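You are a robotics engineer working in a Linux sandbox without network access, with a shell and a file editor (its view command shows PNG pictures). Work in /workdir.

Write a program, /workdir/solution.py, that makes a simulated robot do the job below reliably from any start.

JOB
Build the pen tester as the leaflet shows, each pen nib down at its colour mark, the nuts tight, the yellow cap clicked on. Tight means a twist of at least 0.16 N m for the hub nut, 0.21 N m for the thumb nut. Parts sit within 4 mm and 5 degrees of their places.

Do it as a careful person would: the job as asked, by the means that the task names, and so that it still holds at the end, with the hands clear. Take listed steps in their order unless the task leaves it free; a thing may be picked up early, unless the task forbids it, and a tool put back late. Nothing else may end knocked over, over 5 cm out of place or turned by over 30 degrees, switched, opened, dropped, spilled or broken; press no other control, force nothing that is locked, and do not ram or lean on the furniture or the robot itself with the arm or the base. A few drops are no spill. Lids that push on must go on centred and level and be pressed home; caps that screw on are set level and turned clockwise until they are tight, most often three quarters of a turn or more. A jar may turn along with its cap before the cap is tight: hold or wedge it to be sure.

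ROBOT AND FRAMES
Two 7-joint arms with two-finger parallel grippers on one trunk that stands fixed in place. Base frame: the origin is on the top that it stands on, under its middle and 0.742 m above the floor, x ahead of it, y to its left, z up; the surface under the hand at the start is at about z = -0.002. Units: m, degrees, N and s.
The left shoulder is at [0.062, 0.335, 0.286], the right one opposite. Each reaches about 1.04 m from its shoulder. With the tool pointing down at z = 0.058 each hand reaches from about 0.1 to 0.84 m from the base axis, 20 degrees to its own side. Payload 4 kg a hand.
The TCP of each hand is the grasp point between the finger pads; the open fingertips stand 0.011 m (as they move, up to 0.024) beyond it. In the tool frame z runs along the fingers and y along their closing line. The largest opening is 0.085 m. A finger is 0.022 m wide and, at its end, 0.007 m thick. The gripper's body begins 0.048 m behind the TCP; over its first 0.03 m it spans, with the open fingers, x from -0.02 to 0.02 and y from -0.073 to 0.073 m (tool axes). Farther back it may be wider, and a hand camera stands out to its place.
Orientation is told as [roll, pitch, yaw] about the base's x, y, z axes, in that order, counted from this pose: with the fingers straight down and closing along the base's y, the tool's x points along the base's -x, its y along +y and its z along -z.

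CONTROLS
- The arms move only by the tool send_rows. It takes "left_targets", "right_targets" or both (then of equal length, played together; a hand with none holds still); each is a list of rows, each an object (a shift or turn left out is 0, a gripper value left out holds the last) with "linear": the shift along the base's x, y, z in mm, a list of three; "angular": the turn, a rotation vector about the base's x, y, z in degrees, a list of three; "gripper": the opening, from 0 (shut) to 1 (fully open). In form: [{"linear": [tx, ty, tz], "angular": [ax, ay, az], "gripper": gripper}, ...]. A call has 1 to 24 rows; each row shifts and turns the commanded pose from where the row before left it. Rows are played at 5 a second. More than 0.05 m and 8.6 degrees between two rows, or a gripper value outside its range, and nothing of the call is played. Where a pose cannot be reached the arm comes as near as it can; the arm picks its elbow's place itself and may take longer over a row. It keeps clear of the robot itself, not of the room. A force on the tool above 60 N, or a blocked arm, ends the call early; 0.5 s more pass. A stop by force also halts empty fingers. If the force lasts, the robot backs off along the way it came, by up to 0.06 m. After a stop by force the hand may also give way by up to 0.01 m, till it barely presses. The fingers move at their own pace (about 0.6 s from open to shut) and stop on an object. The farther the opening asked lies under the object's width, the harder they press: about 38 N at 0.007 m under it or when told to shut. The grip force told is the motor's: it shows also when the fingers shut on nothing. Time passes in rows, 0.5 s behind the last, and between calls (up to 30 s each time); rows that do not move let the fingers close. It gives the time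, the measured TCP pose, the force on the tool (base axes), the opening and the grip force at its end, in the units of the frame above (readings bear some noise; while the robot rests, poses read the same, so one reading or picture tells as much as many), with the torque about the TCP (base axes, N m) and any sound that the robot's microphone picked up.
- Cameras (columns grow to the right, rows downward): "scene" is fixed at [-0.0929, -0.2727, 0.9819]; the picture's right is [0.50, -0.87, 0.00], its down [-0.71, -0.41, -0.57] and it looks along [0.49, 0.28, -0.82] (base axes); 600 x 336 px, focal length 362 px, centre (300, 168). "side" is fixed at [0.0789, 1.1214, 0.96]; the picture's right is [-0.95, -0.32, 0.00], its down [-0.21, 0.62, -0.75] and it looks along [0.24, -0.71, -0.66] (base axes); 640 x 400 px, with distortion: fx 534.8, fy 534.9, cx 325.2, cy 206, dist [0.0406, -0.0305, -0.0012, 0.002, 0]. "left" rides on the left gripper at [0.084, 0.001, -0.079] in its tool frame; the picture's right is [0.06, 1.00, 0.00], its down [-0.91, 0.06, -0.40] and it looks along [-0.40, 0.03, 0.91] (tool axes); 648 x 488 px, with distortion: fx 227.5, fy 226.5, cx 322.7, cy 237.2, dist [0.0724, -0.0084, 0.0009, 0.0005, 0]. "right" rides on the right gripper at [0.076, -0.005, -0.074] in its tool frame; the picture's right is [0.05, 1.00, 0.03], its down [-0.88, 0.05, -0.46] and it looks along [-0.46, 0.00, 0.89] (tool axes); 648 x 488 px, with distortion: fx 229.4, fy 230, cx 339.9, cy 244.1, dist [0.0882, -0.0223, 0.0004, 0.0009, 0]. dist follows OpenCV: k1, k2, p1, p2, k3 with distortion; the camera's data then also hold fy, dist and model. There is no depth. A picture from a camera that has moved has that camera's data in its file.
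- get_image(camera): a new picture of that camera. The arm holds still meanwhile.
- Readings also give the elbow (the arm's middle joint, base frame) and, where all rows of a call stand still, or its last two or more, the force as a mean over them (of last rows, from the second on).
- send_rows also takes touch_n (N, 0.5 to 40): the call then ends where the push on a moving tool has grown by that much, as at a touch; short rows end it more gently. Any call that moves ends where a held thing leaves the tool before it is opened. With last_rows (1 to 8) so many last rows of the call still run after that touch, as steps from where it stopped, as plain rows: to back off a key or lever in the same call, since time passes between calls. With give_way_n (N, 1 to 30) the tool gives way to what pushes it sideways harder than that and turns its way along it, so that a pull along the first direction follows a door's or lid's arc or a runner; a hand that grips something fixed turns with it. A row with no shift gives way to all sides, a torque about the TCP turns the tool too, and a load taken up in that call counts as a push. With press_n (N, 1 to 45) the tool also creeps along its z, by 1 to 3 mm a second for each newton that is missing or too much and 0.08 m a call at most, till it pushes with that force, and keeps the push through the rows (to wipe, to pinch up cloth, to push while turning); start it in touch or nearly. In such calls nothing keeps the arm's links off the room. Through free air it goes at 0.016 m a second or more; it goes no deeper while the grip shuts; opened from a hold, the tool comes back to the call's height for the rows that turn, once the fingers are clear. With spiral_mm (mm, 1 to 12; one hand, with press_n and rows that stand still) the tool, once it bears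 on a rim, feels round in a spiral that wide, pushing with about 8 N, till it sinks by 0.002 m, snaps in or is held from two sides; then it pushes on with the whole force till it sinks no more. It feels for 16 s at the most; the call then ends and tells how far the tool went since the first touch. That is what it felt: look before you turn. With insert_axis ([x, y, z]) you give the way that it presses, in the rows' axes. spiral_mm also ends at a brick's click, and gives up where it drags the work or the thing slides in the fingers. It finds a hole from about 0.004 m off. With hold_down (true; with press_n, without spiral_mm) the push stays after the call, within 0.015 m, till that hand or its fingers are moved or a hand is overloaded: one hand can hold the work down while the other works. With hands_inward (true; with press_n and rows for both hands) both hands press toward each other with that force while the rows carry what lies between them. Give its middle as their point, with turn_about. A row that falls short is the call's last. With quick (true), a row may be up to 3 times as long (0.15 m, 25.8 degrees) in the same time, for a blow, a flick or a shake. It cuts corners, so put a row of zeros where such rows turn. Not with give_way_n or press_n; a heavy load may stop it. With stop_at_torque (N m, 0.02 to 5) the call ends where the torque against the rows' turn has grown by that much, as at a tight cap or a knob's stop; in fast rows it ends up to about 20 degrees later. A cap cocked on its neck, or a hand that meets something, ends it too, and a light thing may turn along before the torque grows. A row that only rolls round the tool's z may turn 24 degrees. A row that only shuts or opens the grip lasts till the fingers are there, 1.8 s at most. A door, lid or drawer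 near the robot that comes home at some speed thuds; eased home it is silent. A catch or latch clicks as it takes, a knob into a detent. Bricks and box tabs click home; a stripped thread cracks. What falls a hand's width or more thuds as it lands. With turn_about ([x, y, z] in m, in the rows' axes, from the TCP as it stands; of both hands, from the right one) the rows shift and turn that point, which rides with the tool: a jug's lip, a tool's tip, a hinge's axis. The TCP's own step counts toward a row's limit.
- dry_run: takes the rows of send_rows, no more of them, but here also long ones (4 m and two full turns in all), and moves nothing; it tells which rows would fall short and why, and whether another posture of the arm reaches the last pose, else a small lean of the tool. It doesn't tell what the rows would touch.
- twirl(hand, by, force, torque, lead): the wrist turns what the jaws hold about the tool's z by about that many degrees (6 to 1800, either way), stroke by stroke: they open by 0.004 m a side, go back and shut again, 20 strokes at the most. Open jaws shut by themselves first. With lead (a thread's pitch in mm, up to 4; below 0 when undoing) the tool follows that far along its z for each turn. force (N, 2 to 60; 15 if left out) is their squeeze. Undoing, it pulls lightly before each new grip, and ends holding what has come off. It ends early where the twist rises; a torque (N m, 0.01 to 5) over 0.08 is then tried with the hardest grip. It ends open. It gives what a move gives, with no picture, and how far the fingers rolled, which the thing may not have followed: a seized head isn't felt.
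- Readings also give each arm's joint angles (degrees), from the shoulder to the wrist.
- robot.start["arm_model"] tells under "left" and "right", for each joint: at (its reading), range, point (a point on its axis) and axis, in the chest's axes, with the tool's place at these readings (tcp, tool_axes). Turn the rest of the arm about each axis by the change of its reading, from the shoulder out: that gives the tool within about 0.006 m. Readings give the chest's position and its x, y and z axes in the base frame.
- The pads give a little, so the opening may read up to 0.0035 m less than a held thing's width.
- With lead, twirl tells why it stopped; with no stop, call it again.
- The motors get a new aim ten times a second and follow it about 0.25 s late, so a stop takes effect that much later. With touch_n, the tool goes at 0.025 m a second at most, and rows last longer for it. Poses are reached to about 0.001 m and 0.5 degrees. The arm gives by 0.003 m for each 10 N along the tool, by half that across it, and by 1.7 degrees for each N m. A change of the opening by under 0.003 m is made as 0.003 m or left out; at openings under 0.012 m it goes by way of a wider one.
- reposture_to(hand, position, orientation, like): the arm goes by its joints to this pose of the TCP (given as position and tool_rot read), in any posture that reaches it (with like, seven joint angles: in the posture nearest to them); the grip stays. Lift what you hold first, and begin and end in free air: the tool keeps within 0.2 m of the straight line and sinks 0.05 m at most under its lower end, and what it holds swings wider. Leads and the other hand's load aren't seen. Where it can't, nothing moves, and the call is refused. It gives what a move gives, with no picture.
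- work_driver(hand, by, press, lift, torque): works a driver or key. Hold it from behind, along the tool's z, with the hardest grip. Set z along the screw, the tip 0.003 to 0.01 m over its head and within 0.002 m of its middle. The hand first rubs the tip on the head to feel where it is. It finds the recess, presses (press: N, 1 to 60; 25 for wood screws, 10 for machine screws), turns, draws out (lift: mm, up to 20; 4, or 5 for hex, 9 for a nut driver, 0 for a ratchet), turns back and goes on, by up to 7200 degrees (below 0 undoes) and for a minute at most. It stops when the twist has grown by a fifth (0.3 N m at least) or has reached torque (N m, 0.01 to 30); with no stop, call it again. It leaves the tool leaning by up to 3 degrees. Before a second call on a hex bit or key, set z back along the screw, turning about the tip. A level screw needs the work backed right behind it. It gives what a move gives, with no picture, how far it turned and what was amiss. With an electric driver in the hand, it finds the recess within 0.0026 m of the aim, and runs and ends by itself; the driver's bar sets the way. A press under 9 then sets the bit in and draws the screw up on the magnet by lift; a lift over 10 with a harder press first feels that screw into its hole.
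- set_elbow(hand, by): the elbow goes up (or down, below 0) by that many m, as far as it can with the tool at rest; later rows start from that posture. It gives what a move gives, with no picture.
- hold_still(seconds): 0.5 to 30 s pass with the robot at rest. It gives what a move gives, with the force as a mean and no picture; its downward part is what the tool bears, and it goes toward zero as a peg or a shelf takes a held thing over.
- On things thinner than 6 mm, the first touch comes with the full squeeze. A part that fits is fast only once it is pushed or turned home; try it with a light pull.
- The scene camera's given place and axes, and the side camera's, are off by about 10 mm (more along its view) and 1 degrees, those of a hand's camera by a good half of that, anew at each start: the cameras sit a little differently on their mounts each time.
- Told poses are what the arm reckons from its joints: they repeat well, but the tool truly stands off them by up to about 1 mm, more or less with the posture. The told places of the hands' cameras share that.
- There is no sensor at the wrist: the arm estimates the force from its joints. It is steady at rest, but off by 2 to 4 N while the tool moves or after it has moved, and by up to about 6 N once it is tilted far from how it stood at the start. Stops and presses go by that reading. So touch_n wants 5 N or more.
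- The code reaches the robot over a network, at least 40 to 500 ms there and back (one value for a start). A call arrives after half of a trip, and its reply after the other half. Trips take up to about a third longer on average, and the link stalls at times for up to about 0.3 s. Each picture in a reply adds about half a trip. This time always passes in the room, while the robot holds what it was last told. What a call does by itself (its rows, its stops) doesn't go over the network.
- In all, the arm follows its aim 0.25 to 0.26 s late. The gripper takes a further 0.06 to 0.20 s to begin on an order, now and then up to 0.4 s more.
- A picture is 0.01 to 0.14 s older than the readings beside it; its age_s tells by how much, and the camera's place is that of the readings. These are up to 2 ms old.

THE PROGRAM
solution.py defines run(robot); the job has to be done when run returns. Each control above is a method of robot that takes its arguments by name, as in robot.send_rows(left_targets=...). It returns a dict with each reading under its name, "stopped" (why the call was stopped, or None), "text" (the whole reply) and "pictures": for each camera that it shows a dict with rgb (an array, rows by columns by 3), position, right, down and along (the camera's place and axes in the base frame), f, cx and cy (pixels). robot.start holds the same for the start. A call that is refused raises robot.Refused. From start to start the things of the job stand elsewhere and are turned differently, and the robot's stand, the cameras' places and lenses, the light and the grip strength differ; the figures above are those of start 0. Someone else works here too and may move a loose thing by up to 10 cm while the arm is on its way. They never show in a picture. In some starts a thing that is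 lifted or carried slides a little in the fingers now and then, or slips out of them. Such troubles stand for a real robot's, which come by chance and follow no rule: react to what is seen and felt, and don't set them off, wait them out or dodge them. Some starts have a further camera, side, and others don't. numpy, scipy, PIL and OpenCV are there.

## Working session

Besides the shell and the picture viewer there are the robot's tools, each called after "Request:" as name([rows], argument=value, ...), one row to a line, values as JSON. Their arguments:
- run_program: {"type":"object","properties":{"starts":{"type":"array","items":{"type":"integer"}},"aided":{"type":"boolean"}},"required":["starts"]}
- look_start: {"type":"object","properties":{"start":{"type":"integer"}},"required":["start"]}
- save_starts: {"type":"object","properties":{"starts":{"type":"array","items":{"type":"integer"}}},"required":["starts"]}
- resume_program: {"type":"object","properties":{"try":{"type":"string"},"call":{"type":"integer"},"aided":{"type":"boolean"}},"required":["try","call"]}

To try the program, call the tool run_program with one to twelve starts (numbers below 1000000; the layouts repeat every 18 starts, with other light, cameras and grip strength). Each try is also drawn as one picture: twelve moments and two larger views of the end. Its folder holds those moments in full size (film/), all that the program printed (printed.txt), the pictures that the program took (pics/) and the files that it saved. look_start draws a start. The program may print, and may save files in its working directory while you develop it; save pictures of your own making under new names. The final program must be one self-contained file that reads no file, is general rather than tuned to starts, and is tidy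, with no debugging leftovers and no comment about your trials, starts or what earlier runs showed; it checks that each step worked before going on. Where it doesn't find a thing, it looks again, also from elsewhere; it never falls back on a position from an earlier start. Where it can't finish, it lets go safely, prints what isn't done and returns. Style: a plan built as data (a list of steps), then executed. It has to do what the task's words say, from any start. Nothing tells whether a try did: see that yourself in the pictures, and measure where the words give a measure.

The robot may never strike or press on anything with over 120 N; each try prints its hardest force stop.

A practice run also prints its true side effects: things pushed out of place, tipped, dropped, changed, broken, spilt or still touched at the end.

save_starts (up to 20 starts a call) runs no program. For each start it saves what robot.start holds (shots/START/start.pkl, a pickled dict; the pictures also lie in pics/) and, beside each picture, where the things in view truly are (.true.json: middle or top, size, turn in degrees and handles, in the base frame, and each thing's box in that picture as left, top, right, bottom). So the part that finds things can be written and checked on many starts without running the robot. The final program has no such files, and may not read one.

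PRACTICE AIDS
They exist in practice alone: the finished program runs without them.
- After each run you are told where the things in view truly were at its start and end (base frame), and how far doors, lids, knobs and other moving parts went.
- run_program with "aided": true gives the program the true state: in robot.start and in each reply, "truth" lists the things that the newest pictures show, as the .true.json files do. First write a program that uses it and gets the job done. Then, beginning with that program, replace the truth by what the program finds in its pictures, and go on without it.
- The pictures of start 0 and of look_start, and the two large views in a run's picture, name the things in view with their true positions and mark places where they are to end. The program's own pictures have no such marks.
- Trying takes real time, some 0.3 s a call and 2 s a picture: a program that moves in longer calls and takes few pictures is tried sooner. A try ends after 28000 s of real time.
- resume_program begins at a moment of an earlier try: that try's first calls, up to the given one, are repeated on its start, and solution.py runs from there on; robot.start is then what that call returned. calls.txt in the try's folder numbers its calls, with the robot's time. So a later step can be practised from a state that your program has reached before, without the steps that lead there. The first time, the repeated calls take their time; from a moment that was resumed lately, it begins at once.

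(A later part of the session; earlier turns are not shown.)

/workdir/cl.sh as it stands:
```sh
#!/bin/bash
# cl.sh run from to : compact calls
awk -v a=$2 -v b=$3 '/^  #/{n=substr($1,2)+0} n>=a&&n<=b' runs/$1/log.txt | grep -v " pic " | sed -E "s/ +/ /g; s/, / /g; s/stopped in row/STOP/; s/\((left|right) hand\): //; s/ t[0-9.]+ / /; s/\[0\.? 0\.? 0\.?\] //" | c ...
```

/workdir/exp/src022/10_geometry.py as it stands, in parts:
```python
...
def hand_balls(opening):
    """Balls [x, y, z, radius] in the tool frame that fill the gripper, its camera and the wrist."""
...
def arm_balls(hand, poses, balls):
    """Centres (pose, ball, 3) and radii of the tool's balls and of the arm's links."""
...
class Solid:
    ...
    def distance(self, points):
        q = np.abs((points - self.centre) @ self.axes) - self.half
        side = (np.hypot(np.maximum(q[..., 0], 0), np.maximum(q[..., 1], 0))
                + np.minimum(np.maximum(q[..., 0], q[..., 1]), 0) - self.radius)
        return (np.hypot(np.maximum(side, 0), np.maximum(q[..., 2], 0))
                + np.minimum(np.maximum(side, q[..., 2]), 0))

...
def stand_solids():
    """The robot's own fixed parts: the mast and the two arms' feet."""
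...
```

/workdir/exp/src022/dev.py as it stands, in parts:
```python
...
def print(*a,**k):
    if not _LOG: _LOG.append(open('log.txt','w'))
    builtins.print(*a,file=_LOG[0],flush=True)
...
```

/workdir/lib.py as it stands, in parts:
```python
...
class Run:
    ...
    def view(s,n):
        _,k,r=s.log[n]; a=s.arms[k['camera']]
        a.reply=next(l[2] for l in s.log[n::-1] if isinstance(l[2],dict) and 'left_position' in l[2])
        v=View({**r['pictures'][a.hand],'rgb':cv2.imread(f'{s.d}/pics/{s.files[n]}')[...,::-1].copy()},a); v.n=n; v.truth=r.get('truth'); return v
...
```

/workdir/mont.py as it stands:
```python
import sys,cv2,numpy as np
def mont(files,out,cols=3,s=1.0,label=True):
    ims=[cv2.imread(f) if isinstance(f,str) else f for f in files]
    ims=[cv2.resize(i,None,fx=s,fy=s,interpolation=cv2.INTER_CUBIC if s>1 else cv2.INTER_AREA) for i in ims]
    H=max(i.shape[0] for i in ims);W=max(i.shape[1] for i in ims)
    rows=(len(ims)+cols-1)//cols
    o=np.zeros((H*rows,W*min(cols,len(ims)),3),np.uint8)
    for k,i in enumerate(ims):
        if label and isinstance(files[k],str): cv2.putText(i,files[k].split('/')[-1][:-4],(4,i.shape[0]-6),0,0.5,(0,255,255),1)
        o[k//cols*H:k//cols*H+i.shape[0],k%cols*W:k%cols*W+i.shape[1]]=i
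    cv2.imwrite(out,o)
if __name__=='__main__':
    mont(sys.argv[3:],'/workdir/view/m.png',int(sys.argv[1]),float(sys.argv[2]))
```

Request:
run_program(starts=[95,92,80,81,83,85,86,88,94], aided=true)

```text
start 95: the program ran to its end; ended at 1929 s after 840 calls; force stops 0; side effects: none; picture: runs/023_start95/film.png
truly, at the start (base frame, m): drive wheel middle [0.045, -0.098, 0.013], turned 20.0 degrees; thrust bearing middle [0.362, -0.127, 0.006], turned 1.0 degrees; test plate middle [0.244, 0.419, 0.012], turned -53.0 degrees; pillar middle [0.465, -0.176, 0.038], turned 146.0 degrees; pillar middle [0.412, -0.333, 0.038], turned -152.0 degrees; pen bridge middle [0.197, -0.263, 0.006], turned -85.0 degrees; guide bush middle [-0.001, 0.459, 0.017], turned -16.0 degrees; test pen middle [0.393, 0.415, 0.076], turned -85.0 degrees; pen weight middle [0.222, 0.554, 0.012], turned 88.0 degrees; guide bush middle [0.448, 0.029, 0.017], turned 100.0 degrees; test pen middle [0.398, 0.358, 0.076], turned -85.0 degrees; pen weight middle [0.327, -0.235, 0.012], turned 117.0 degrees; guide bush middle [0.153, 0.146, 0.017], turned -125.0 degrees; test pen middle [0.388, 0.472, 0.076], turned -85.0 degrees; pen weight middle [0.128, 0.217, 0.012], turned -48.0 degrees; shaft cap middle [0.267, -0.217, 0.008], turned -99.0 degrees
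truly, at the end (base frame, m): drive wheel middle [0.243, -0.007, 0.049], turned 45.0 degrees; thrust bearing middle [0.307, 0.087, 0.042], turned -13.0 degrees; test plate middle [0.307, 0.087, 0.061], turned -127.0 degrees; pillar middle [0.296, 0.217, 0.075], turned 179.0 degrees; pillar middle [0.318, -0.041, 0.075], turned -107.0 degrees; pen bridge middle [0.307, 0.088, 0.12], turned -85.0 degrees; guide bush middle [0.3, 0.168, 0.119], turned 21.0 degrees; test pen middle [0.3, 0.168, 0.126], turned -153.0 degrees; pen weight middle [0.298, 0.166, 0.195], turned -68.0 degrees; guide bush middle [0.312, 0.027, 0.119], turned 139.0 degrees; test pen middle [0.303, 0.13, 0.126], turned -170.0 degrees; pen weight middle [0.302, 0.13, 0.195], turned 93.0 degrees; guide bush middle [0.303, 0.13, 0.119], turned -150.0 degrees; test pen middle [0.312, 0.026, 0.126], turned 65.0 degrees; pen weight middle [0.313, 0.026, 0.195], turned -72.0 degrees; shaft cap middle [0.243, -0.007, 0.072], turned -124.0 degrees
#146 fit wheel at the shaft: the wheel is no longer where it was
#659 fit green pen at the green mark: the pen slipped out of the fingers
BUILT
real 2001 cpu 120

start 92: the program ran to its end; ended at 1611 s after 799 calls; force stops 0; side effects: none; picture: runs/023_start92/film.png
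truly, at the start (base frame, m): drive wheel middle [0.461, 0.003, 0.012], turned -7.0 degrees; thrust bearing middle [0.427, -0.138, 0.005], turned 96.0 degrees; test plate middle [0.111, 0.517, 0.011], turned -120.0 degrees; pillar middle [0.34, 0.105, 0.038], turned -3.0 degrees; pillar middle [0.44, 0.154, 0.038], turned -34.0 degrees; pen bridge middle [0.206, 0.005, 0.005], turned -98.0 degrees; guide bush middle [0.322, -0.083, 0.016], turned -111.0 degrees; test pen middle [0.468, 0.623, 0.078], turned -94.0 degrees; pen weight middle [0.178, 0.236, 0.011], turned 39.0 degrees; guide bush middle [0.572, 0.632, 0.016], turned -80.0 degrees; test pen middle [0.467, 0.563, 0.078], turned -94.0 degrees; pen weight middle [0.323, 0.554, 0.011], turned -17.0 degrees; guide bush middle [0.454, 0.842, 0.016], turned 123.0 degrees; test pen middle [0.472, 0.682, 0.078], turned -94.0 degrees; pen weight middle [0.103, -0.037, 0.011], turned 28.0 degrees; shaft cap middle [0.335, 0.044, 0.007], turned -107.0 degrees
truly, at the end (base frame, m): drive wheel middle [0.249, 0.226, 0.05], turned -1.0 degrees; thrust bearing middle [0.331, 0.312, 0.042], turned 151.0 degrees; test plate middle [0.33, 0.312, 0.062], turned 174.0 degrees; pillar middle [0.321, 0.178, 0.076], turned 2.0 degrees; pillar middle [0.341, 0.446, 0.076], turned -29.0 degrees; pen bridge middle [0.331, 0.312, 0.123], turned -94.0 degrees; guide bush middle [0.334, 0.355, 0.122], turned -6.0 degrees; test pen middle [0.338, 0.396, 0.129], turned -91.0 degrees; pen weight middle [0.327, 0.252, 0.201], turned -6.0 degrees; guide bush middle [0.326, 0.249, 0.122], turned -93.0 degrees; test pen middle [0.334, 0.355, 0.129], turned -127.0 degrees; pen weight middle [0.336, 0.355, 0.201], turned -71.0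 degrees; guide bush middle [0.338, 0.396, 0.122], turned 40.0 degrees; test pen middle [0.326, 0.25, 0.129], turned 163.0 degrees; pen weight middle [0.339, 0.396, 0.201], turned 124.0 degrees; shaft cap middle [0.248, 0.226, 0.073], turned -61.0 degrees
BUILT
real 1876 cpu 149

start 80: the program ran to its end; ended at 1503 s after 727 calls; force stops 0; side effects: none; picture: runs/023_start80/film.png
truly, at the start (base frame, m): drive wheel middle [0.172, 0.766, 0.008], turned -82.0 degrees; thrust bearing middle [0.495, 0.062, 0.001], turned -91.0 degrees; test plate middle [0.095, 0.584, 0.007], turned -142.0 degrees; pillar middle [0.319, -0.04, 0.033], turned -81.0 degrees; pillar middle [0.399, -0.147, 0.033], turned 150.0 degrees; pen bridge middle [0.22, -0.019, 0.001], turned -79.0 degrees; guide bush middle [0.287, 0.65, 0.012], turned -166.0 degrees; test pen middle [0.364, 0.633, 0.07], turned -84.0 degrees; pen weight middle [0.253, 0.098, 0.007], turned 93.0 degrees; guide bush middle [0.292, 0.488, 0.012], turned 163.0 degrees; test pen middle [0.373, 0.578, 0.07], turned -84.0 degrees; pen weight middle [0.167, 0.16, 0.007], turned -164.0 degrees; guide bush middle [0.06, -0.07, 0.012], turned -142.0 degrees; test pen middle [0.358, 0.689, 0.07], turned -84.0 degrees; pen weight middle [0.358, 0.078, 0.007], turned -124.0 degrees; shaft cap middle [0.118, -0.013, 0.003], turned 54.0 degrees
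truly, at the end (base frame, m): drive wheel middle [0.22, 0.209, 0.043], turned 174.0 degrees; thrust bearing middle [0.283, 0.304, 0.036], turned -85.0 degrees; test plate middle [0.283, 0.303, 0.055], turned 133.0 degrees; pillar middle [0.27, 0.431, 0.068], turned 75.0 degrees; pillar middle [0.295, 0.177, 0.068], turned -135.0 degrees; pen bridge middle [0.283, 0.303, 0.113], turned -84.0 degrees; guide bush middle [0.279, 0.344, 0.112], turned 90.0 degrees; test pen middle [0.276, 0.382, 0.119], turned -119.0 degrees; pen weight middle [0.279, 0.346, 0.187], turned 110.0 degrees; guide bush middle [0.289, 0.244, 0.112], turned 99.0 degrees; test pen middle [0.279, 0.345, 0.119], turned -89.0 degrees; pen weight middle [0.287, 0.246, 0.187], turned 153.0 degrees; guide bush middle [0.276, 0.383, 0.112], turned -17.0 degrees; test pen middle [0.289, 0.244, 0.119], turned -108.0 degrees; pen weight middle [0.277, 0.382, 0.187], turned -87.0 degrees; shaft cap middle [0.22, 0.209, 0.066], turned 0.0 degrees
BUILT
real 1592 cpu 81

start 81: the program ran to its end; ended at 1763 s after 798 calls; force stops 0; side effects: none; picture: runs/023_start81/film.png
truly, at the start (base frame, m): drive wheel middle [0.797, 0.64, 0.01], turned 153.0 degrees; thrust bearing middle [0.19, -0.053, 0.003], turned 109.0 degrees; test plate middle [0.482, 0.53, 0.009], turned -16.0 degrees; pillar middle [0.295, -0.064, 0.036], turned 121.0 degrees; pillar middle [0.336, -0.239, 0.036], turned -125.0 degrees; pen bridge middle [0.219, 0.186, 0.003], turned -126.0 degrees; guide bush middle [0.37, 0.042, 0.015], turned -19.0 degrees; test pen middle [0.765, 0.362, 0.074], turned -136.0 degrees; pen weight middle [0.41, -0.021, 0.009], turned -76.0 degrees; guide bush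 middle [0.217, -0.121, 0.015], turned -147.0 degrees; test pen middle [0.724, 0.322, 0.074], turned -136.0 degrees; pen weight middle [0.28, -0.008, 0.009], turned 169.0 degrees; guide bush middle [0.797, 0.491, 0.015], turned -84.0 degrees; test pen middle [0.807, 0.403, 0.074], turned -136.0 degrees; pen weight middle [0.109, -0.165, 0.009], turned 161.0 degrees; shaft cap middle [0.633, 0.41, 0.005], turned 136.0 degrees
truly, at the end (base frame, m): drive wheel middle [0.339, 0.213, 0.047], turned -3.0 degrees; thrust bearing middle [0.455, 0.223, 0.04], turned -147.0 degrees; test plate middle [0.455, 0.223, 0.059], turned -102.0 degrees; pillar middle [0.549, 0.315, 0.073], turned 126.0 degrees; pillar middle [0.362, 0.132, 0.073], turned -51.0 degrees; pen bridge middle [0.456, 0.223, 0.118], turned -136.0 degrees; guide bush middle [0.411, 0.18, 0.117], turned 12.0 degrees; test pen middle [0.514, 0.28, 0.124], turned 154.0 degrees; pen weight middle [0.41, 0.182, 0.195], turned -33.0 degrees; guide bush middle [0.486, 0.252, 0.117], turned -92.0 degrees; test pen middle [0.486, 0.253, 0.124], turned -93.0 degrees; pen weight middle [0.486, 0.255, 0.195], turned 174.0 degrees; guide bush middle [0.515, 0.28, 0.117], turned 150.0 degrees; test pen middle [0.411, 0.181, 0.124], turned 132.0 degrees; pen weight middle [0.513, 0.281, 0.195], turned -125.0 degrees; shaft cap middle [0.339, 0.213, 0.07], turned 100.0 degrees
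#236 fit plate at the spindle: the plate is no longer where it was
BUILT
real 2010 cpu 223

start 83: the program ran to its end; ended at 1655 s after 772 calls; force stops 0; side effects: none; picture: runs/023_start83/film.png
truly, at the start (base frame, m): drive wheel middle [0.175, -0.184, 0.009], turned 165.0 degrees; thrust bearing middle [0.208, -0.55, 0.002], turned -46.0 degrees; test plate middle [0.176, 0.131, 0.008], turned -88.0 degrees; pillar middle [0.617, -0.396, 0.035], turned -64.0 degrees; pillar middle [0.369, -0.641, 0.035], turned 135.0 degrees; pen bridge middle [0.283, -0.505, 0.002], turned -81.0 degrees; guide bush middle [0.347, -0.362, 0.013], turned 119.0 degrees; test pen middle [0.425, 0.17, 0.074], turned -82.0 degrees; pen weight middle [0.468, -0.525, 0.008], turned 39.0 degrees; guide bush middle [0.125, -0.036, 0.013], turned 10.0 degrees; test pen middle [0.432, 0.112, 0.074], turned -82.0 degrees; pen weight middle [0.169, -0.293, 0.008], turned -28.0 degrees; guide bush middle [0.308, 0.327, 0.013], turned -91.0 degrees; test pen middle [0.417, 0.228, 0.074], turned -82.0 degrees; pen weight middle [0.343, 0.07, 0.008], turned 3.0 degrees; shaft cap middle [0.403, -0.341, 0.004], turned -29.0 degrees
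truly, at the end (base frame, m): drive wheel middle [0.289, -0.262, 0.046], turned -158.0 degrees; thrust bearing middle [0.351, -0.161, 0.039], turned 121.0 degrees; test plate middle [0.351, -0.161, 0.058], turned -101.0 degrees; pillar middle [0.333, -0.029, 0.073], turned 5.0 degrees; pillar middle [0.369, -0.293, 0.073], turned -137.0 degrees; pen bridge middle [0.351, -0.162, 0.119], turned -82.0 degrees; guide bush middle [0.359, -0.223, 0.118], turned 137.0 degrees; test pen middle [0.34, -0.079, 0.125], turned -126.0 degrees; pen weight middle [0.339, -0.079, 0.196], turned 76.0 degrees; guide bush middle [0.345, -0.119, 0.118], turned -24.0 degrees; test pen middle [0.345, -0.119, 0.125], turned -65.0 degrees; pen weight middle [0.344, -0.118, 0.196], turned 70.0 degrees; guide bush middle [0.34, -0.079, 0.118], turned 171.0 degrees; test pen middle [0.359, -0.223, 0.125], turned -75.0 degrees; pen weight middle [0.358, -0.221, 0.196], turned 1.0 degrees; shaft cap middle [0.289, -0.262, 0.07], turned 28.0 degrees
BUILT
real 1828 cpu 82

start 85: the program ran to its end; ended at 1430 s after 714 calls; force stops 0; side effects: none; picture: runs/023_start85/film.png
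truly, at the start (base frame, m): drive wheel middle [0.424, -0.256, 0.007], turned -152.0 degrees; thrust bearing middle [0.483, -0.098, 0.0], turned -89.0 degrees; test plate middle [0.39, 0.534, 0.006], turned 1.0 degrees; pillar middle [0.264, 0.077, 0.03], turned -150.0 degrees; pillar middle [0.18, 0.066, 0.03], turned 51.0 degrees; pen bridge middle [0.131, 0.23, 0.0], turned 81.0 degrees; guide bush middle [0.22, -0.071, 0.01], turned -96.0 degrees; test pen middle [0.518, 0.523, 0.064], turned -104.0 degrees; pen weight middle [0.208, 0.594, 0.006], turned -121.0 degrees; guide bush middle [0.319, -0.083, 0.01], turned -48.0 degrees; test pen middle [0.505, 0.472, 0.064], turned -104.0 degrees; pen weight middle [0.471, -0.041, 0.006], turned 139.0 degrees; guide bush middle [0.468, 0.393, 0.01], turned -132.0 degrees; test pen middle [0.53, 0.574, 0.064], turned -104.0 degrees; pen weight middle [0.241, -0.015, 0.006], turned -1.0 degrees; shaft cap middle [0.52, 0.664, 0.002], turned 139.0 degrees
truly, at the end (base frame, m): drive wheel middle [0.243, 0.177, 0.04], turned -46.0 degrees; thrust bearing middle [0.328, 0.24, 0.033], turned -23.0 degrees; test plate middle [0.327, 0.24, 0.05], turned -93.0 degrees; pillar middle [0.356, 0.356, 0.063], turned -65.0 degrees; pillar middle [0.299, 0.125, 0.063], turned 56.0 degrees; pen bridge middle [0.328, 0.241, 0.105], turned -104.0 degrees; guide bush middle [0.346, 0.313, 0.104], turned -41.0 degrees; test pen middle [0.346, 0.313, 0.11], turned -130.0 degrees; pen weight middle [0.347, 0.312, 0.173], turned 144.0 degrees; guide bush middle [0.337, 0.277, 0.104], turned -21.0 degrees; test pen middle [0.337, 0.278, 0.11], turned -108.0 degrees; pen weight middle [0.338, 0.278, 0.173], turned 165.0 degrees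; guide bush middle [0.314, 0.186, 0.104], turned 152.0 degrees; test pen middle [0.315, 0.187, 0.11], turned -109.0 degrees; pen weight middle [0.315, 0.187, 0.173], turned 65.0 degrees; shaft cap middle [0.243, 0.177, 0.061], turned 35.0 degrees
BUILT
real 1624 cpu 114

start 86: the program ran to its end; ended at 1422 s after 725 calls; force stops 0; side effects: none; picture: runs/023_start86/film.png
truly, at the start (base frame, m): drive wheel middle [0.415, 0.199, 0.009], turned -13.0 degrees; thrust bearing middle [0.474, -0.104, 0.003], turned 141.0 degrees; test plate middle [0.09, 0.163, 0.008], turned 98.0 degrees; pillar middle [0.347, -0.386, 0.033], turned -54.0 degrees; pillar middle [0.378, -0.278, 0.033], turned 103.0 degrees; pen bridge middle [0.185, -0.08, 0.003], turned -84.0 degrees; guide bush middle [0.303, 0.578, 0.013], turned 133.0 degrees; test pen middle [0.383, 0.425, 0.067], turned -82.0 degrees; pen weight middle [0.347, -0.203, 0.008], turned 108.0 degrees; guide bush middle [0.416, 0.133, 0.013], turned -145.0 degrees; test pen middle [0.39, 0.374, 0.067], turned -82.0 degrees; pen weight middle [0.401, -0.056, 0.008], turned 70.0 degrees; guide bush middle [0.187, -0.315, 0.013], turned 113.0 degrees; test pen middle [0.376, 0.477, 0.067], turned -82.0 degrees; pen weight middle [0.174, 0.358, 0.008], turned -144.0 degrees; shaft cap middle [0.49, -0.175, 0.005], turned -173.0 degrees
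truly, at the end (base frame, m): drive wheel middle [0.257, 0.003, 0.042], turned -15.0 degrees; thrust bearing middle [0.311, 0.093, 0.036], turned 168.0 degrees; test plate middle [0.311, 0.093, 0.053], turned 25.0 degrees; pillar middle [0.327, -0.024, 0.066], turned 63.0 degrees; pillar middle [0.295, 0.21, 0.066], turned 141.0 degrees; pen bridge middle [0.311, 0.093, 0.107], turned -82.0 degrees; guide bush middle [0.301, 0.167, 0.106], turned 122.0 degrees; test pen middle [0.3, 0.166, 0.112], turned -96.0 degrees; pen weight middle [0.299, 0.167, 0.175], turned 117.0 degrees; guide bush middle [0.319, 0.038, 0.106], turned -98.0 degrees; test pen middle [0.306, 0.131, 0.112], turned -175.0 degrees; pen weight middle [0.32, 0.041, 0.175], turned 98.0 degrees; guide bush middle [0.306, 0.131, 0.106], turned 80.0 degrees; test pen middle [0.319, 0.039, 0.112], turned 155.0 degrees; pen weight middle [0.306, 0.132, 0.175], turned 172.0 degrees; shaft cap middle [0.257, 0.003, 0.063], turned -125.0 degrees
#151 fit plate at the spindle: the plate is no longer where it was
BUILT
real 1560 cpu 89

start 88: the program ran to its end; ended at 2304 s after 990 calls; force stops 0; side effects: none; picture: runs/023_start88/film.png
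truly, at the start (base frame, m): drive wheel middle [0.36, 0.43, 0.006], turned 51.0 degrees; thrust bearing middle [0.135, -0.048, -0.001], turned -10.0 degrees; test plate middle [0.504, 0.65, 0.005], turned 104.0 degrees; pillar middle [0.145, -0.266, 0.03], turned 141.0 degrees; pillar middle [0.334, 0.0, 0.03], turned 13.0 degrees; pen bridge middle [-0.034, 0.107, -0.001], turned 50.0 degrees; guide bush middle [0.073, 0.057, 0.006], turned -125.0 degrees; test pen middle [0.635, 0.296, 0.065], turned -137.0 degrees; pen weight middle [0.24, -0.041, 0.005], turned 163.0 degrees; guide bush middle [0.631, 0.419, 0.01], turned 108.0 degrees; test pen middle [0.595, 0.259, 0.065], turned -137.0 degrees; pen weight middle [0.702, 0.279, 0.005], turned 149.0 degrees; guide bush middle [0.176, -0.089, 0.01], turned -150.0 degrees; test pen middle [0.674, 0.333, 0.065], turned -137.0 degrees; pen weight middle [0.204, 0.248, 0.005], turned 55.0 degrees; shaft cap middle [-0.024, -0.109, 0.001], turned 75.0 degrees
truly, at the end (base frame, m): drive wheel middle [0.214, 0.155, 0.04], turned 4.0 degrees; thrust bearing middle [0.323, 0.162, 0.033], turned 24.0 degrees; test plate middle [0.323, 0.162, 0.051], turned -23.0 degrees; pillar middle [0.233, 0.078, 0.064], turned 105.0 degrees; pillar middle [0.412, 0.246, 0.064], turned 45.0 degrees; pen bridge middle [0.323, 0.162, 0.107], turned -137.0 degrees; guide bush middle [0.379, 0.215, 0.106], turned -13.0 degrees; test pen middle [0.379, 0.215, 0.113], turned -175.0 degrees; pen weight middle [0.351, 0.189, 0.178], turned 126.0 degrees; guide bush middle [0.351, 0.189, 0.106], turned 29.0 degrees; test pen middle [0.351, 0.189, 0.113], turned -173.0 degrees; pen weight middle [0.379, 0.216, 0.178], turned 72.0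 degrees; guide bush middle [0.281, 0.122, 0.106], turned -91.0 degrees; test pen middle [0.281, 0.122, 0.113], turned 177.0 degrees; pen weight middle [0.283, 0.121, 0.178], turned 38.0 degrees; shaft cap middle [0.214, 0.154, 0.062], turned 69.0 degrees
#766 fit bush at the green mark: there is no clear way for the arm
BUILT
real 2309 cpu 220

start 94: the program ran to its end; ended at 2135 s after 944 calls; force stops 1, the hardest at 60 N; side effects: none; picture: runs/023_start94/film.png
truly, at the start (base frame, m): drive wheel middle [0.552, 0.447, 0.009], turned 89.0 degrees; thrust bearing middle [0.558, -0.219, 0.002], turned 138.0 degrees; test plate middle [0.113, 0.174, 0.008], turned -74.0 degrees; pillar middle [0.484, -0.093, 0.033], turned 80.0 degrees; pillar middle [0.527, -0.497, 0.033], turned -168.0 degrees; pen bridge middle [0.317, -0.334, 0.002], turned -81.0 degrees; guide bush middle [0.482, -0.397, 0.013], turned 162.0 degrees; test pen middle [0.405, 0.321, 0.069], turned -79.0 degrees; pen weight middle [0.176, -0.235, 0.008], turned -138.0 degrees; guide bush middle [0.136, 0.378, 0.013], turned 45.0 degrees; test pen middle [0.415, 0.268, 0.069], turned -79.0 degrees; pen weight middle [0.659, -0.364, 0.008], turned 146.0 degrees; guide bush middle [0.543, -0.321, 0.013], turned -55.0 degrees; test pen middle [0.394, 0.373, 0.069], turned -79.0 degrees; pen weight middle [0.243, 0.27, 0.008], turned 95.0 degrees; shaft cap middle [0.45, -0.242, 0.004], turned 157.0 degrees
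truly, at the end (base frame, m): drive wheel middle [0.303, -0.11, 0.043], turned 0.0 degrees; thrust bearing middle [0.354, -0.014, 0.037], turned 158.0 degrees; test plate middle [0.354, -0.014, 0.054], turned -123.0 degrees; pillar middle [0.331, 0.105, 0.067], turned 90.0 degrees; pillar middle [0.378, -0.134, 0.067], turned -148.0 degrees; pen bridge middle [0.354, -0.014, 0.11], turned -79.0 degrees; guide bush middle [0.347, 0.024, 0.109], turned 170.0 degrees; test pen middle [0.405, 0.321, 0.069], turned -79.0 degrees; pen weight middle [0.176, -0.235, 0.008], turned -138.0 degrees; guide bush middle [0.124, 0.369, 0.01], turned 14.0 degrees; test pen middle [0.415, 0.268, 0.069], turned -79.0 degrees; pen weight middle [0.659, -0.364, 0.008], turned 146.0 degrees; guide bush middle [0.366, -0.071, 0.109], turned -14.0 degrees; test pen middle [0.394, 0.373, 0.069], turned -79.0 degrees; pen weight middle [0.243, 0.27, 0.008], turned 95.0 degrees; shaft cap middle [0.304, -0.11, 0.065], turned -153.0 degrees
#621 fit bush at the red mark: the fingers did not get hold of the bush
#631 fit bush at the red mark: no hand can get at the bush
#697 fit bush at the red mark: the bush is no longer where it was
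#941 fit bush at the red mark: the bush was not found
real 2180 cpu 328
```

```bash
cd /workdir && ./cl.sh 023_start94 606 632 210 | sed -E 's/ -> //'; grep -n "cand bush\|DOUBT" runs/023_start94/log.txt | head -40 | cut -c1-80
```

```text
 #606 r 1 [39.3][0.3468 0.0234 0.1399] [0.2 -0.5 -78.3] F[-0.2 0.8 1.8] M0.05 w0.0402 g0.0 q[62 31 16 99 -10 51 60] 
 #607 r 5 [ 0. 0.4 40. ][0.3464 0.0232 0.1792] [0.2 -0.4 -78.3] F[1.4 1.1 1.6] M-0.21 w0.0402 g0.0 q[62 27 16 96 -8 57 58] 
 #609 r 5 [ 16.2 -78.3 30. ][0.3628 -0.055 0.2082] [-0.2 -0.6 -78.3] F[-0.3 3.6 0.8] M-0.11 w0.0402 g0.1 q[54 20 16 102 -6 59 66] 
 locate bush [-0.7 0.7 0.2] 0.63
===== Step(action='fit' part='bush' place='red mark') try 0 call 610
 move total 65.9
 MOVE right [ 0.1415 0.3752 0.0474 160. -15. ] 0 [ 0.341 0.0541 0.1431 101.3239 -15. ] 0
 #611 r 7 [ 5.6 98.9 -22.6] [43.3][0.3683 0.0439 0.1859] [-0.1 -6.1 -117.0] F[1.0 0.3 0.9] M-0.03 w0.0441 g0.1 q[66 35 24 83 -13 70 23] 
 #612 r 8 [-28.7 140.5 -30. ] [43.3][0.3404 0.1845 0.1556] [-0.1 -12.9 -168.6] F[-0.6 0.1 2.1] M-0.1 w0.0441 g0.2 q[69 54 31 56 -32 87 -31] 
 #613 r reposture_to[0.3388 0.1842 0.156] [-0.2 -12.9 -168.5] F[-1.1 0.9 0.1] M0.0 w0.0441 g0.1 q[56 52 0 55 -9 83 -43] 
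 #614 r 12 [-188.2 187.3 -65.6] [43.3][0.1507 0.3722 0.0909] [0.1 -15.2 160.1] F[0.2 1.0 1.4] M-0.03 w0.0441 g0.0 q[77 67 4 35 -20 78 -91] 
 locate bush [-0.9 0.5 0. ] 0.48
 #616 r 4 [-0.9 0.6 -5. ][0.1498 0.3724 0.0859] [0.0 -15.2 160.0] F[-0.4 1.0 2.0] M-0.11 w0.0441 g0.0 q[77 67 4 35 -20 77 -91] 
 locate bush [ 0.1 -0.3 0. ] 0.49
 #618 r 8 [ -9.8 3.5 -38.6] {'touch_n': 10}[0.1416 0.3755 0.0508] [0.0 -15.2 160.0] F[-1.2 -0.4 2.3] M-0.11 w0.0441 g0.1 q[78 69 4 37 -20 74 -91] ["right hand out of reach approached as far as the arm can: 
 #619 r 1 [0.0][0.1428 0.3783 0.0592] [-0.7 -15.2 160.3] F[-1.5 0.9 2.3] M0.0 w0.0 g27.3 q[78 68 4 36 -20 74 -91] ['STOP 1 the force on the tool passed its limit at 60 N (the readings are from after the sto
 #620 r 1 [39.3][0.1428 0.3778 0.0584] [-0.6 -15.2 160.3] F[-0.7 0.6 2.6] M-0.05 w0.0386 g0.0 q[78 68 4 37 -20 74 -91] 
 #621 r 4 [ 9.8 -3.5 38.6][0.1536 0.3743 0.0976] [-0.7 -15.2 160.3] F[0.4 0.3 1.3] M0.08 w0.0386 g0.1 q[77 66 4 34 -19 78 -91] 
fit bush at the red mark: the fingers did not get hold of the bush
===== Step(action='fit' part='bush' place='red mark') try 1 call 621
 #622 r 14 [ 60.8 -64.7 38.7] [85.0][0.2129 0.3097 0.1356] [0.2 1.8 -144.6] F[0.4 1.7 1.3] M-0.08 w0.085 g0.0 q[77 56 1 49 1 74 -42] 
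 #623 r 7 [85.0][0.2142 0.3095 0.1369] [0.0 17.2 -90.9] F[-0.6 0.9 2.0] M-0.07 w0.085 g0.0 q[66 46 -16 74 10 44 7] 
 #624 r reposture_to[0.214 0.3095 0.1365] [0.1 17.0 -91.0] F[0.2 0.1 1.6] M0.0 w0.085 g0.0 q[74 45 -2 74 -4 44 17] 
 #625 r 6 [85.0][0.2135 0.3095 0.1366] [0.0 30.0 -44.9] F[0.1 0.9 0.9] M0.22 w0.085 g0.0 q[49 54 -32 70 -4 50 71] 
 #626 r reposture_to[0.2143 0.3099 0.1369] [0.0 30.0 -44.8] F[-1.8 -0.2 1.5] M-0.26 w0.085 g0.2 q[64 49 2 70 -36 56 92] 
 #628 r 6 [ 82.6 -82.6 23.8] [85.0][0.2974 0.2266 0.1601] [0.0 30.0 -44.8] F[-0.4 -0.5 2.2] M-0.01 w0.085 g0.1 q[53 44 2 76 -36 61 101] 
 #630 r 9 [-98.3 161. -23.8] [85.0][0.1979 0.3881 0.1365] [-0.1 30.0 -44.9] F[-1.3 -0.8 1.1] M-0.26 w0.085 g0.1 q[69 59 3 50 -34 64 81] 
 cand bush 0.53 [0.1242 0.3689 0.0096] 80 True True
 move total inf
fit bush at the red mark: no hand can get at the bush
===== Step(action='fit' part='bush' place='red mark') try 2 call 631
 #632 r 5 [ 30.4 -59.2 0. ] [85.0][0.2286 0.3288 0.1366] [0.4 30.2 -29.6] F[-0.2 0.0 0.8] M-0.04 w0.085 g0.0 q[62 58 -1 51 -31 72 98] 
99:   cand bush 0.66 [ 0.5434 -0.321   0.0128] 0 True True
101:   cand bush 0.62 [ 0.4825 -0.3964  0.0127] 0 True True
109:   cand bush 0.51 [0.1358 0.3773 0.0128] 0 True True
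118:   cand bush 0.38 [ 0.5433 -0.3213  0.0127] 0 False False
119:   cand bush 0.35 [ 0.4821 -0.3961  0.0126] 0 False False
133:   cand bush 0.28 [0.5501 0.4408 0.0128] 0 False False
134:   cand bush 0.25 [0.5468 0.4453 0.0128] 0 False False
135:   cand bush 0.28 [0.1356 0.3756 0.0128] 180 False False
823:   cand bush 0.53 [0.1242 0.3689 0.0096] 80 True True
889:   cand bush 0.28 [0.4077 0.0309 0.0609] 80 True True
915:   DOUBT bush
927:   DOUBT bush
938:   DOUBT bush
```

```bash
cd /workdir && grep "^  #618\|^  #619" runs/023_start94/log.txt | cut -c150-700; cat t20.py | head -20; python3 - <<'E'
from lib import *
R=Run('023_start94')
print(R.log[618][2]['left_joint angles'],R.log[618][2]['left_position'],R.log[618][2]['left_elbow'])
ims=[R.view(n).rgb[:,:,::-1] for n in (615,617,627,631)]
cv2.imwrite('view/a.png',np.vstack([np.hstack(ims[:2]),np.hstack(ims[2:])]))
print(R.log[0][2]['arm_model']['left'])
E
for r in 016_start40 019_start58 020_start76; do grep -A2 "part='bush'" runs/$r/log.txt | grep -v "^--" | cut -c1-150; done
```

```text
69, 4, 37, -20, 74, -91] ["right hand out of reach, approached as far as the arm can: row 8 (row 8: the arm would meet the robot's body; short by 0.004 m and 0.0 degrees)"]
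'stopped in row 1 (right hand): the force on the tool passed its limit at 60 N (the readings are from after the stop)']
from lib import *
rows=[]
for a in sys.argv[1:]:
    d,n,*h=a.split(':'); R=Run(d); n=int(n); h=int(h[0]) if h else 40
    k,_,part,seen,ns=min((x for x in R.notes if x[0]=='locate'),key=lambda x:abs(x[1]-n)); V=[R.view(i) for i in ns]; ims=[]
    print(d,_,part.name,ns,(seen.top-part.top)*1000)
    for v in V:
        ims+=[label(crop(v,part.middle,h,120/h),v.n),crop(v,part.middle,h,120/h,seen.in_sight(v.eye,seen.fallen)[0])]
    rows.append(np.hstack((ims+[ims[0]*0]*4)[:4]))
cv2.imwrite('view/a.png',np.vstack(rows))
[-71.6, -9.0, 3.0, 103.0, 0.4, 85.7, -100.6] [0.1248, 0.5713, 0.3706] [0.0339, 0.269, 0.7012]
{'at': [21.06, 36.12, -19.41, 53.23, 11.29, 92.15, 143.56], 'range': [[-175.0, 175.0], [-126.0, 126.0], [-175.0, 175.0], [2.0, 145.0], [-175.0, 175.0], [-117.0, 117.0], [-175.0, 175.0]], 'point': [[0.06, 0.33, -0.1283], [0.0619, 0.335, 0.0], [0.18, 0.2964, 0.17], [0.292, 0.2468, 0.3411], [0.4556, 0.1179, 0.3503], [0.5406, 0.0548, 0.3544], [0.5405, 0.0546, 0.1869]], 'axis': [[0.0, 0.0, -1.0], [0.3593, 0.9332, 0.0], [0.5502, -0.2118, 0.8077], [0.5894, 0.7837, -0.1959], [0.8032, -0.5945, 0.0381], [0.5949, 0.8038, -0.0003], [0.0003, -0.0006, -1.0]], 'slides': [False, False, False, False, False, False, False], 'tcp': [0.5406, 0.0545, 0.0449], 'tool_axes': [[-1.0, 0.0012, -0.0003], [0.0012, 1.0, -0.0006], [0.0003, -0.0006, -1.0]]}
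===== Step(action='fit', part='bush', place='green mark') try 0 call 589
   move total 25.7
   MOVE right [  0.5436  -0.3215   0.0452 -60.       0.    ] 0 [  0.3654  -0.0698   0.141  -48.7289   0.    ] 0
===== Step(action='fit', part='bush', place='blue mark') try 0 call 609
   move total 25.7
   MOVE right [  0.4827  -0.397    0.0452 -75.       0.    ] 0 [  0.3466   0.0253   0.141  -18.7289   0.    ] 0
===== Step(action='fit', part='bush', place='red mark') try 0 call 628
   move total 45.2
   MOVE right [  0.1424   0.3759   0.0471 165.     -15.    ] 0 [  0.3406   0.0557   0.1431 101.2711 -15.    ] 0
===== Step(action='fit', part='bush', place='green mark') try 0 call 591
   move total 25.7
   MOVE right [ 0.5412 -0.3209  0.0453 90.      0.    ] 0 [  0.3645  -0.0698   0.1406 101.2567   0.    ] 0
===== Step(action='fit', part='bush', place='green mark') try 1 call 600
  #601 t1404.7 r 1 [0 0 0] [39.2]  -> [0.4704, -0.1194, 0.1514] [-0.2, -0.1, 95.9] F[0.4, -1.6, 1.8] M0.02 w0.0387 g0.0 q[45, 31, 26, 98, -16, 54, -96
  #602 t1406.5 r 5 [ 0.  0. 40.]   -> [0.4702, -0.1189, 0.1919] [0.3, 0.2, 95.9] F[0.4, -1.3, -0.8] M-0.02 w0.0387 g0.1 q[45, 28, 27, 94, -14, 61, -98
===== Step(action='fit', part='bush', place='green mark') try 2 call 645
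  #646 t1530.4 l 1 [0 0 0] [39.2]  -> [0.3287, -0.1561, 0.1959] [-0.2, -6.4, -136.6] F[2.2, 1.4, -1.0] M-0.16 w0.0387 g0.0 q[38, 43, -38, 73, -160, -7
  #647 t1532.3 l 5 [ 3.2  3.1 39.8]   -> [0.3323, -0.1525, 0.2355] [0.2, -6.5, -136.7] F[2.0, -0.4, -1.2] M-0.34 w0.0387 g0.1 q[36, 42, -43, 70, -158,
===== Step(action='fit', part='bush', place='green mark') try 3 call 705
  #706 t1716.7 r 10 [-43.3  43.4  91.9] [85.0]  -> [0.4803, -0.2968, 0.1563] [0.0, 15.0, 150.0] F[0.2, -1.4, 1.6] M0.13 w0.0853 g0.0 q[20, 20, 10, 117
  #707 pic right
===== Step(action='fit', part='bush', place='blue mark') try 0 call 744
   move total 45.8
   MOVE right [  0.1416   0.3761   0.0472 165.     -15.    ] 0 [  0.3516   0.0228   0.1426 161.2567 -15.    ] 0
===== Step(action='fit', part='bush', place='red mark') try 0 call 765
   move total 25.6
   MOVE right [  0.5648  -0.4766   0.0452 150.       0.    ] 0 [  0.3386   0.0611   0.1406 -78.7433   0.    ] 0
===== Step(action='fit', part='bush', place='red mark') try 1 call 775
  #776 t1865.3 r 1 [0 0 0] [39.2]  -> [0.354, -0.0181, 0.2063] [0.1, -0.1, -78.5] F[0.3, -1.0, 1.1] M0.11 w0.0387 g0.0 q[29, 24, -25, 98, 12, 60, 44] 
  #777 t1867.2 r 5 [ 0.   0.1 40. ]   -> [0.3541, -0.0181, 0.2466] [-0.4, -0.3, -78.5] F[-0.7, -1.1, 0.8] M-0.15 w0.0387 g0.1 q[28, 22, -26, 93, 10, 6
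===== Step(action='fit', part='bush', place='red mark') try 2 call 802
  #803 t1940.8 r 1 [0 0 0] [39.2]  -> [0.3536, -0.0111, 0.2084] [0.2, 46.5, -32.3] F[-1.1, -0.1, 0.2] M-0.21 w0.0387 g0.1 q[10, 42, -20, 86, -27, 80, 
  #804 t1942.6 r 4 [ 24.5 -15.5  27.5]   -> [0.3777, -0.0269, 0.2361] [-0.4, 46.7, -32.8] F[-0.8, 1.8, -0.6] M-0.02 w0.0387 g0.1 q[9, 42, -20, 80, -26
===== Step(action='fit', part='bush', place='green mark') try 0 call 550
   move total 25.7
   MOVE right [   0.5426   -0.3213    0.0452 -150.        0.    ] 0 [  0.3645  -0.0704   0.141  -78.8116   0.    ] 0
===== Step(action='fit', part='bush', place='blue mark') try 0 call 570
   move total 25.7
   MOVE right [   0.4818   -0.3971    0.0453 -150.        0.    ] 0 [   0.3458    0.0245    0.141  -108.8116    0.    ] 0
===== Step(action='fit', part='bush', place='red mark') try 0 call 589
   move total 47.0
   MOVE right [  0.1412   0.3757   0.0474 165.     -15.    ] 0 [  0.3398   0.0549   0.1431 101.1884 -15.    ] 0
```

View /workdir/view/a.png

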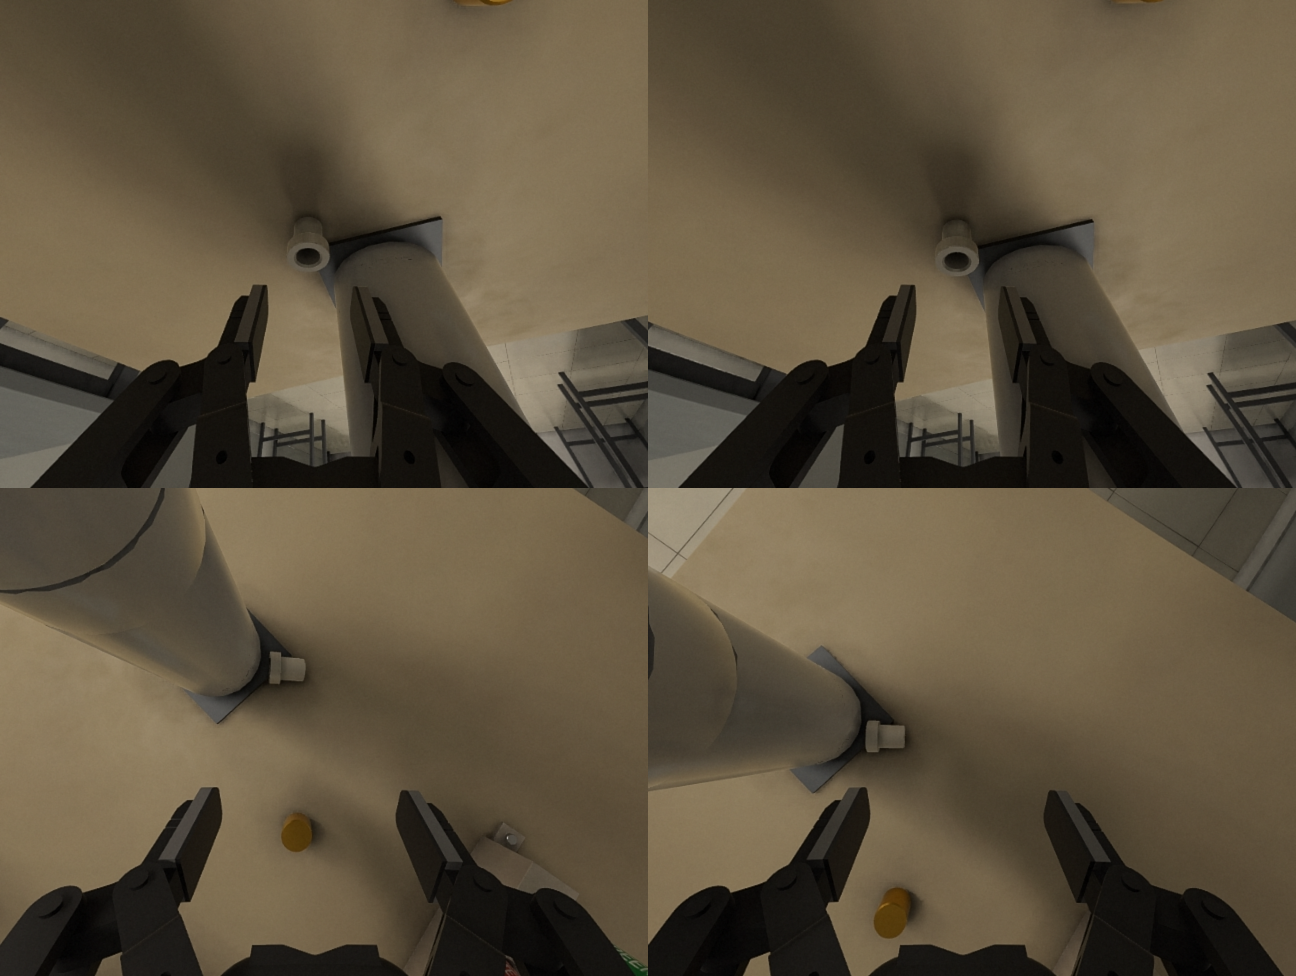

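```bash
cd /workdir && cat > t30.py <<'E'
from lib import *
import re
S=stand_solids(); rows=[]
for d in sorted(glob.glob('runs/0[12][0-9]_*')):
    if d[5:8]<'013' or not os.path.exists(d+'/log.txt'): continue
    for l in open(d+'/log.txt'):
        m=re.match(r'  #(\d+) t\S+ (\w) .*?-> (\[.*?\]) (\[.*?\]) F.* w([\d.]+) g',l)
        if not m: continue
        p,r=eval(m[3]),eval(m[4]); hit='would meet' in l
        if not hit and (p[2]>0.12 or min(np.hypot(p[0]-0.06,abs(p[1])-0.33),np.hypot(*p[:2]))>0.15): continue
        h={'l':'left','r':'right'}[m[2]]; hb=hand_balls(float(m[5])); c,rad=arm_balls(h,np.array([*p,r[2],r[1]]),hb)
        G=np.array([s.distance(c[0,:len(hb)])-rad[:len(hb)] for s in S]); i,j=np.unravel_index(G.argmin(),G.shape)
        rows.append((round(1000*G.min(),1),hit,d[5:],m[1],m[2],int(i),hb[j].round(3).tolist(),p,r[1:],m[5],re.findall(r'would meet ([^;]*)',l)[:1]))
rows.sort()
for r in [r for r in rows if r[1]][:14]: print(*r)
seen=set()
for r in rows:
    if not r[1] and (r[2],r[5]) not in seen and len(seen)<16: seen.add((r[2],r[5])); print(*r)
E
python3 t30.py | sed 's/, / /g'
```

```text
5.5 True 023_start94 618 r 5 [-0.006 0.043 -0.028 0.011] [0.1416 0.3755 0.0508] [-15.2 160.0] 0.0441 ["the robot's body"]
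179.2 True 019_start59 1283 l 2 [0.081 0.0 -0.099 0.026] [0.3005 0.1278 0.2414] [-40.1 50.2] 0.0288 ["the robot's body"]
4.4 False 019_start58 750 r 5 [-0.044 0.008 -0.097 0.017] [0.1392 0.3753 0.0479] [-14.9 164.9] 0.0432 []
4.6 False 016_start43 443 l 8 [0.0 0.056 -0.074 0.016] [0.0946 -0.2063 0.0223] [0.1 167.5] 0.0605 []
4.7 False 017_start48 689 l 8 [-0.044 0.008 -0.097 0.017] [0.0316 -0.2434 0.0609] [-15.0 -75.0] 0.0281 []
4.7 False 020_start84 554 l 8 [-0.044 0.008 -0.097 0.017] [0.0318 -0.2433 0.0473] [-15.0 -74.9] 0.0428 []
4.8 False 020_start87 215 l 9 [-0.003 -0.019 0.02 0.004] [0.1373 -0.3098 0.0278] [-25.1 -150.2] 0.0312 []
5.9 False 016_start40 636 r 5 [-0.044 0.008 -0.097 0.017] [0.1403 0.3761 0.0473] [-15.0 164.9] 0.0433 []
6.4 False 019_start61 459 l 8 [0.0 0.056 -0.071 0.016] [0.0966 -0.2061 0.0354] [-4.8 167.4] 0.0461 []
6.6 False 020_start76 595 r 5 [-0.044 0.008 -0.097 0.017] [0.1415 0.3752 0.0466] [-15.2 165.1] 0.0435 []
7.1 False 021_start79 332 l 8 [0.0 0.056 -0.071 0.016] [0.0971 -0.2056 0.0245] [-5.2 167.3] 0.0461 []
8.1 False 023_start94 620 r 5 [-0.006 0.04 -0.027 0.011] [0.1428 0.3778 0.0584] [-15.2 160.3] 0.0386 []
8.2 False 020_start87 217 l 8 [-0.008 -0.017 0.02 0.004] [0.1404 -0.3104 0.0303] [-25.1 -150.2] 0.0269 []
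8.3 False 022_start69 194 l 9 [-0.008 -0.019 0.02 0.004] [0.1427 -0.3056 0.0272] [-20.1 -160.0] 0.0307 []
8.7 False 015_start34 718 r 2 [-0.01 -0.021 -0.029 0.01] [0.0792 0.0641 0.0996] [20.2 -102.7] 0.0335 []
9.0 False 023_start80 584 l 2 [-0.006 -0.036 -0.026 0.011] [0.0644 -0.0738 0.0569] [-4.9 139.8] 0.0299 []
9.1 False 022_start69 196 l 8 [-0.044 -0.008 -0.097 0.017] [0.143 -0.3058 0.0393] [-20.0 -159.9] 0.0166 []
9.5 False 021_start87 201 l 9 [-0.008 -0.019 0.02 0.004] [0.144 -0.3062 0.0275] [-20.1 -160.0] 0.0308 []
```

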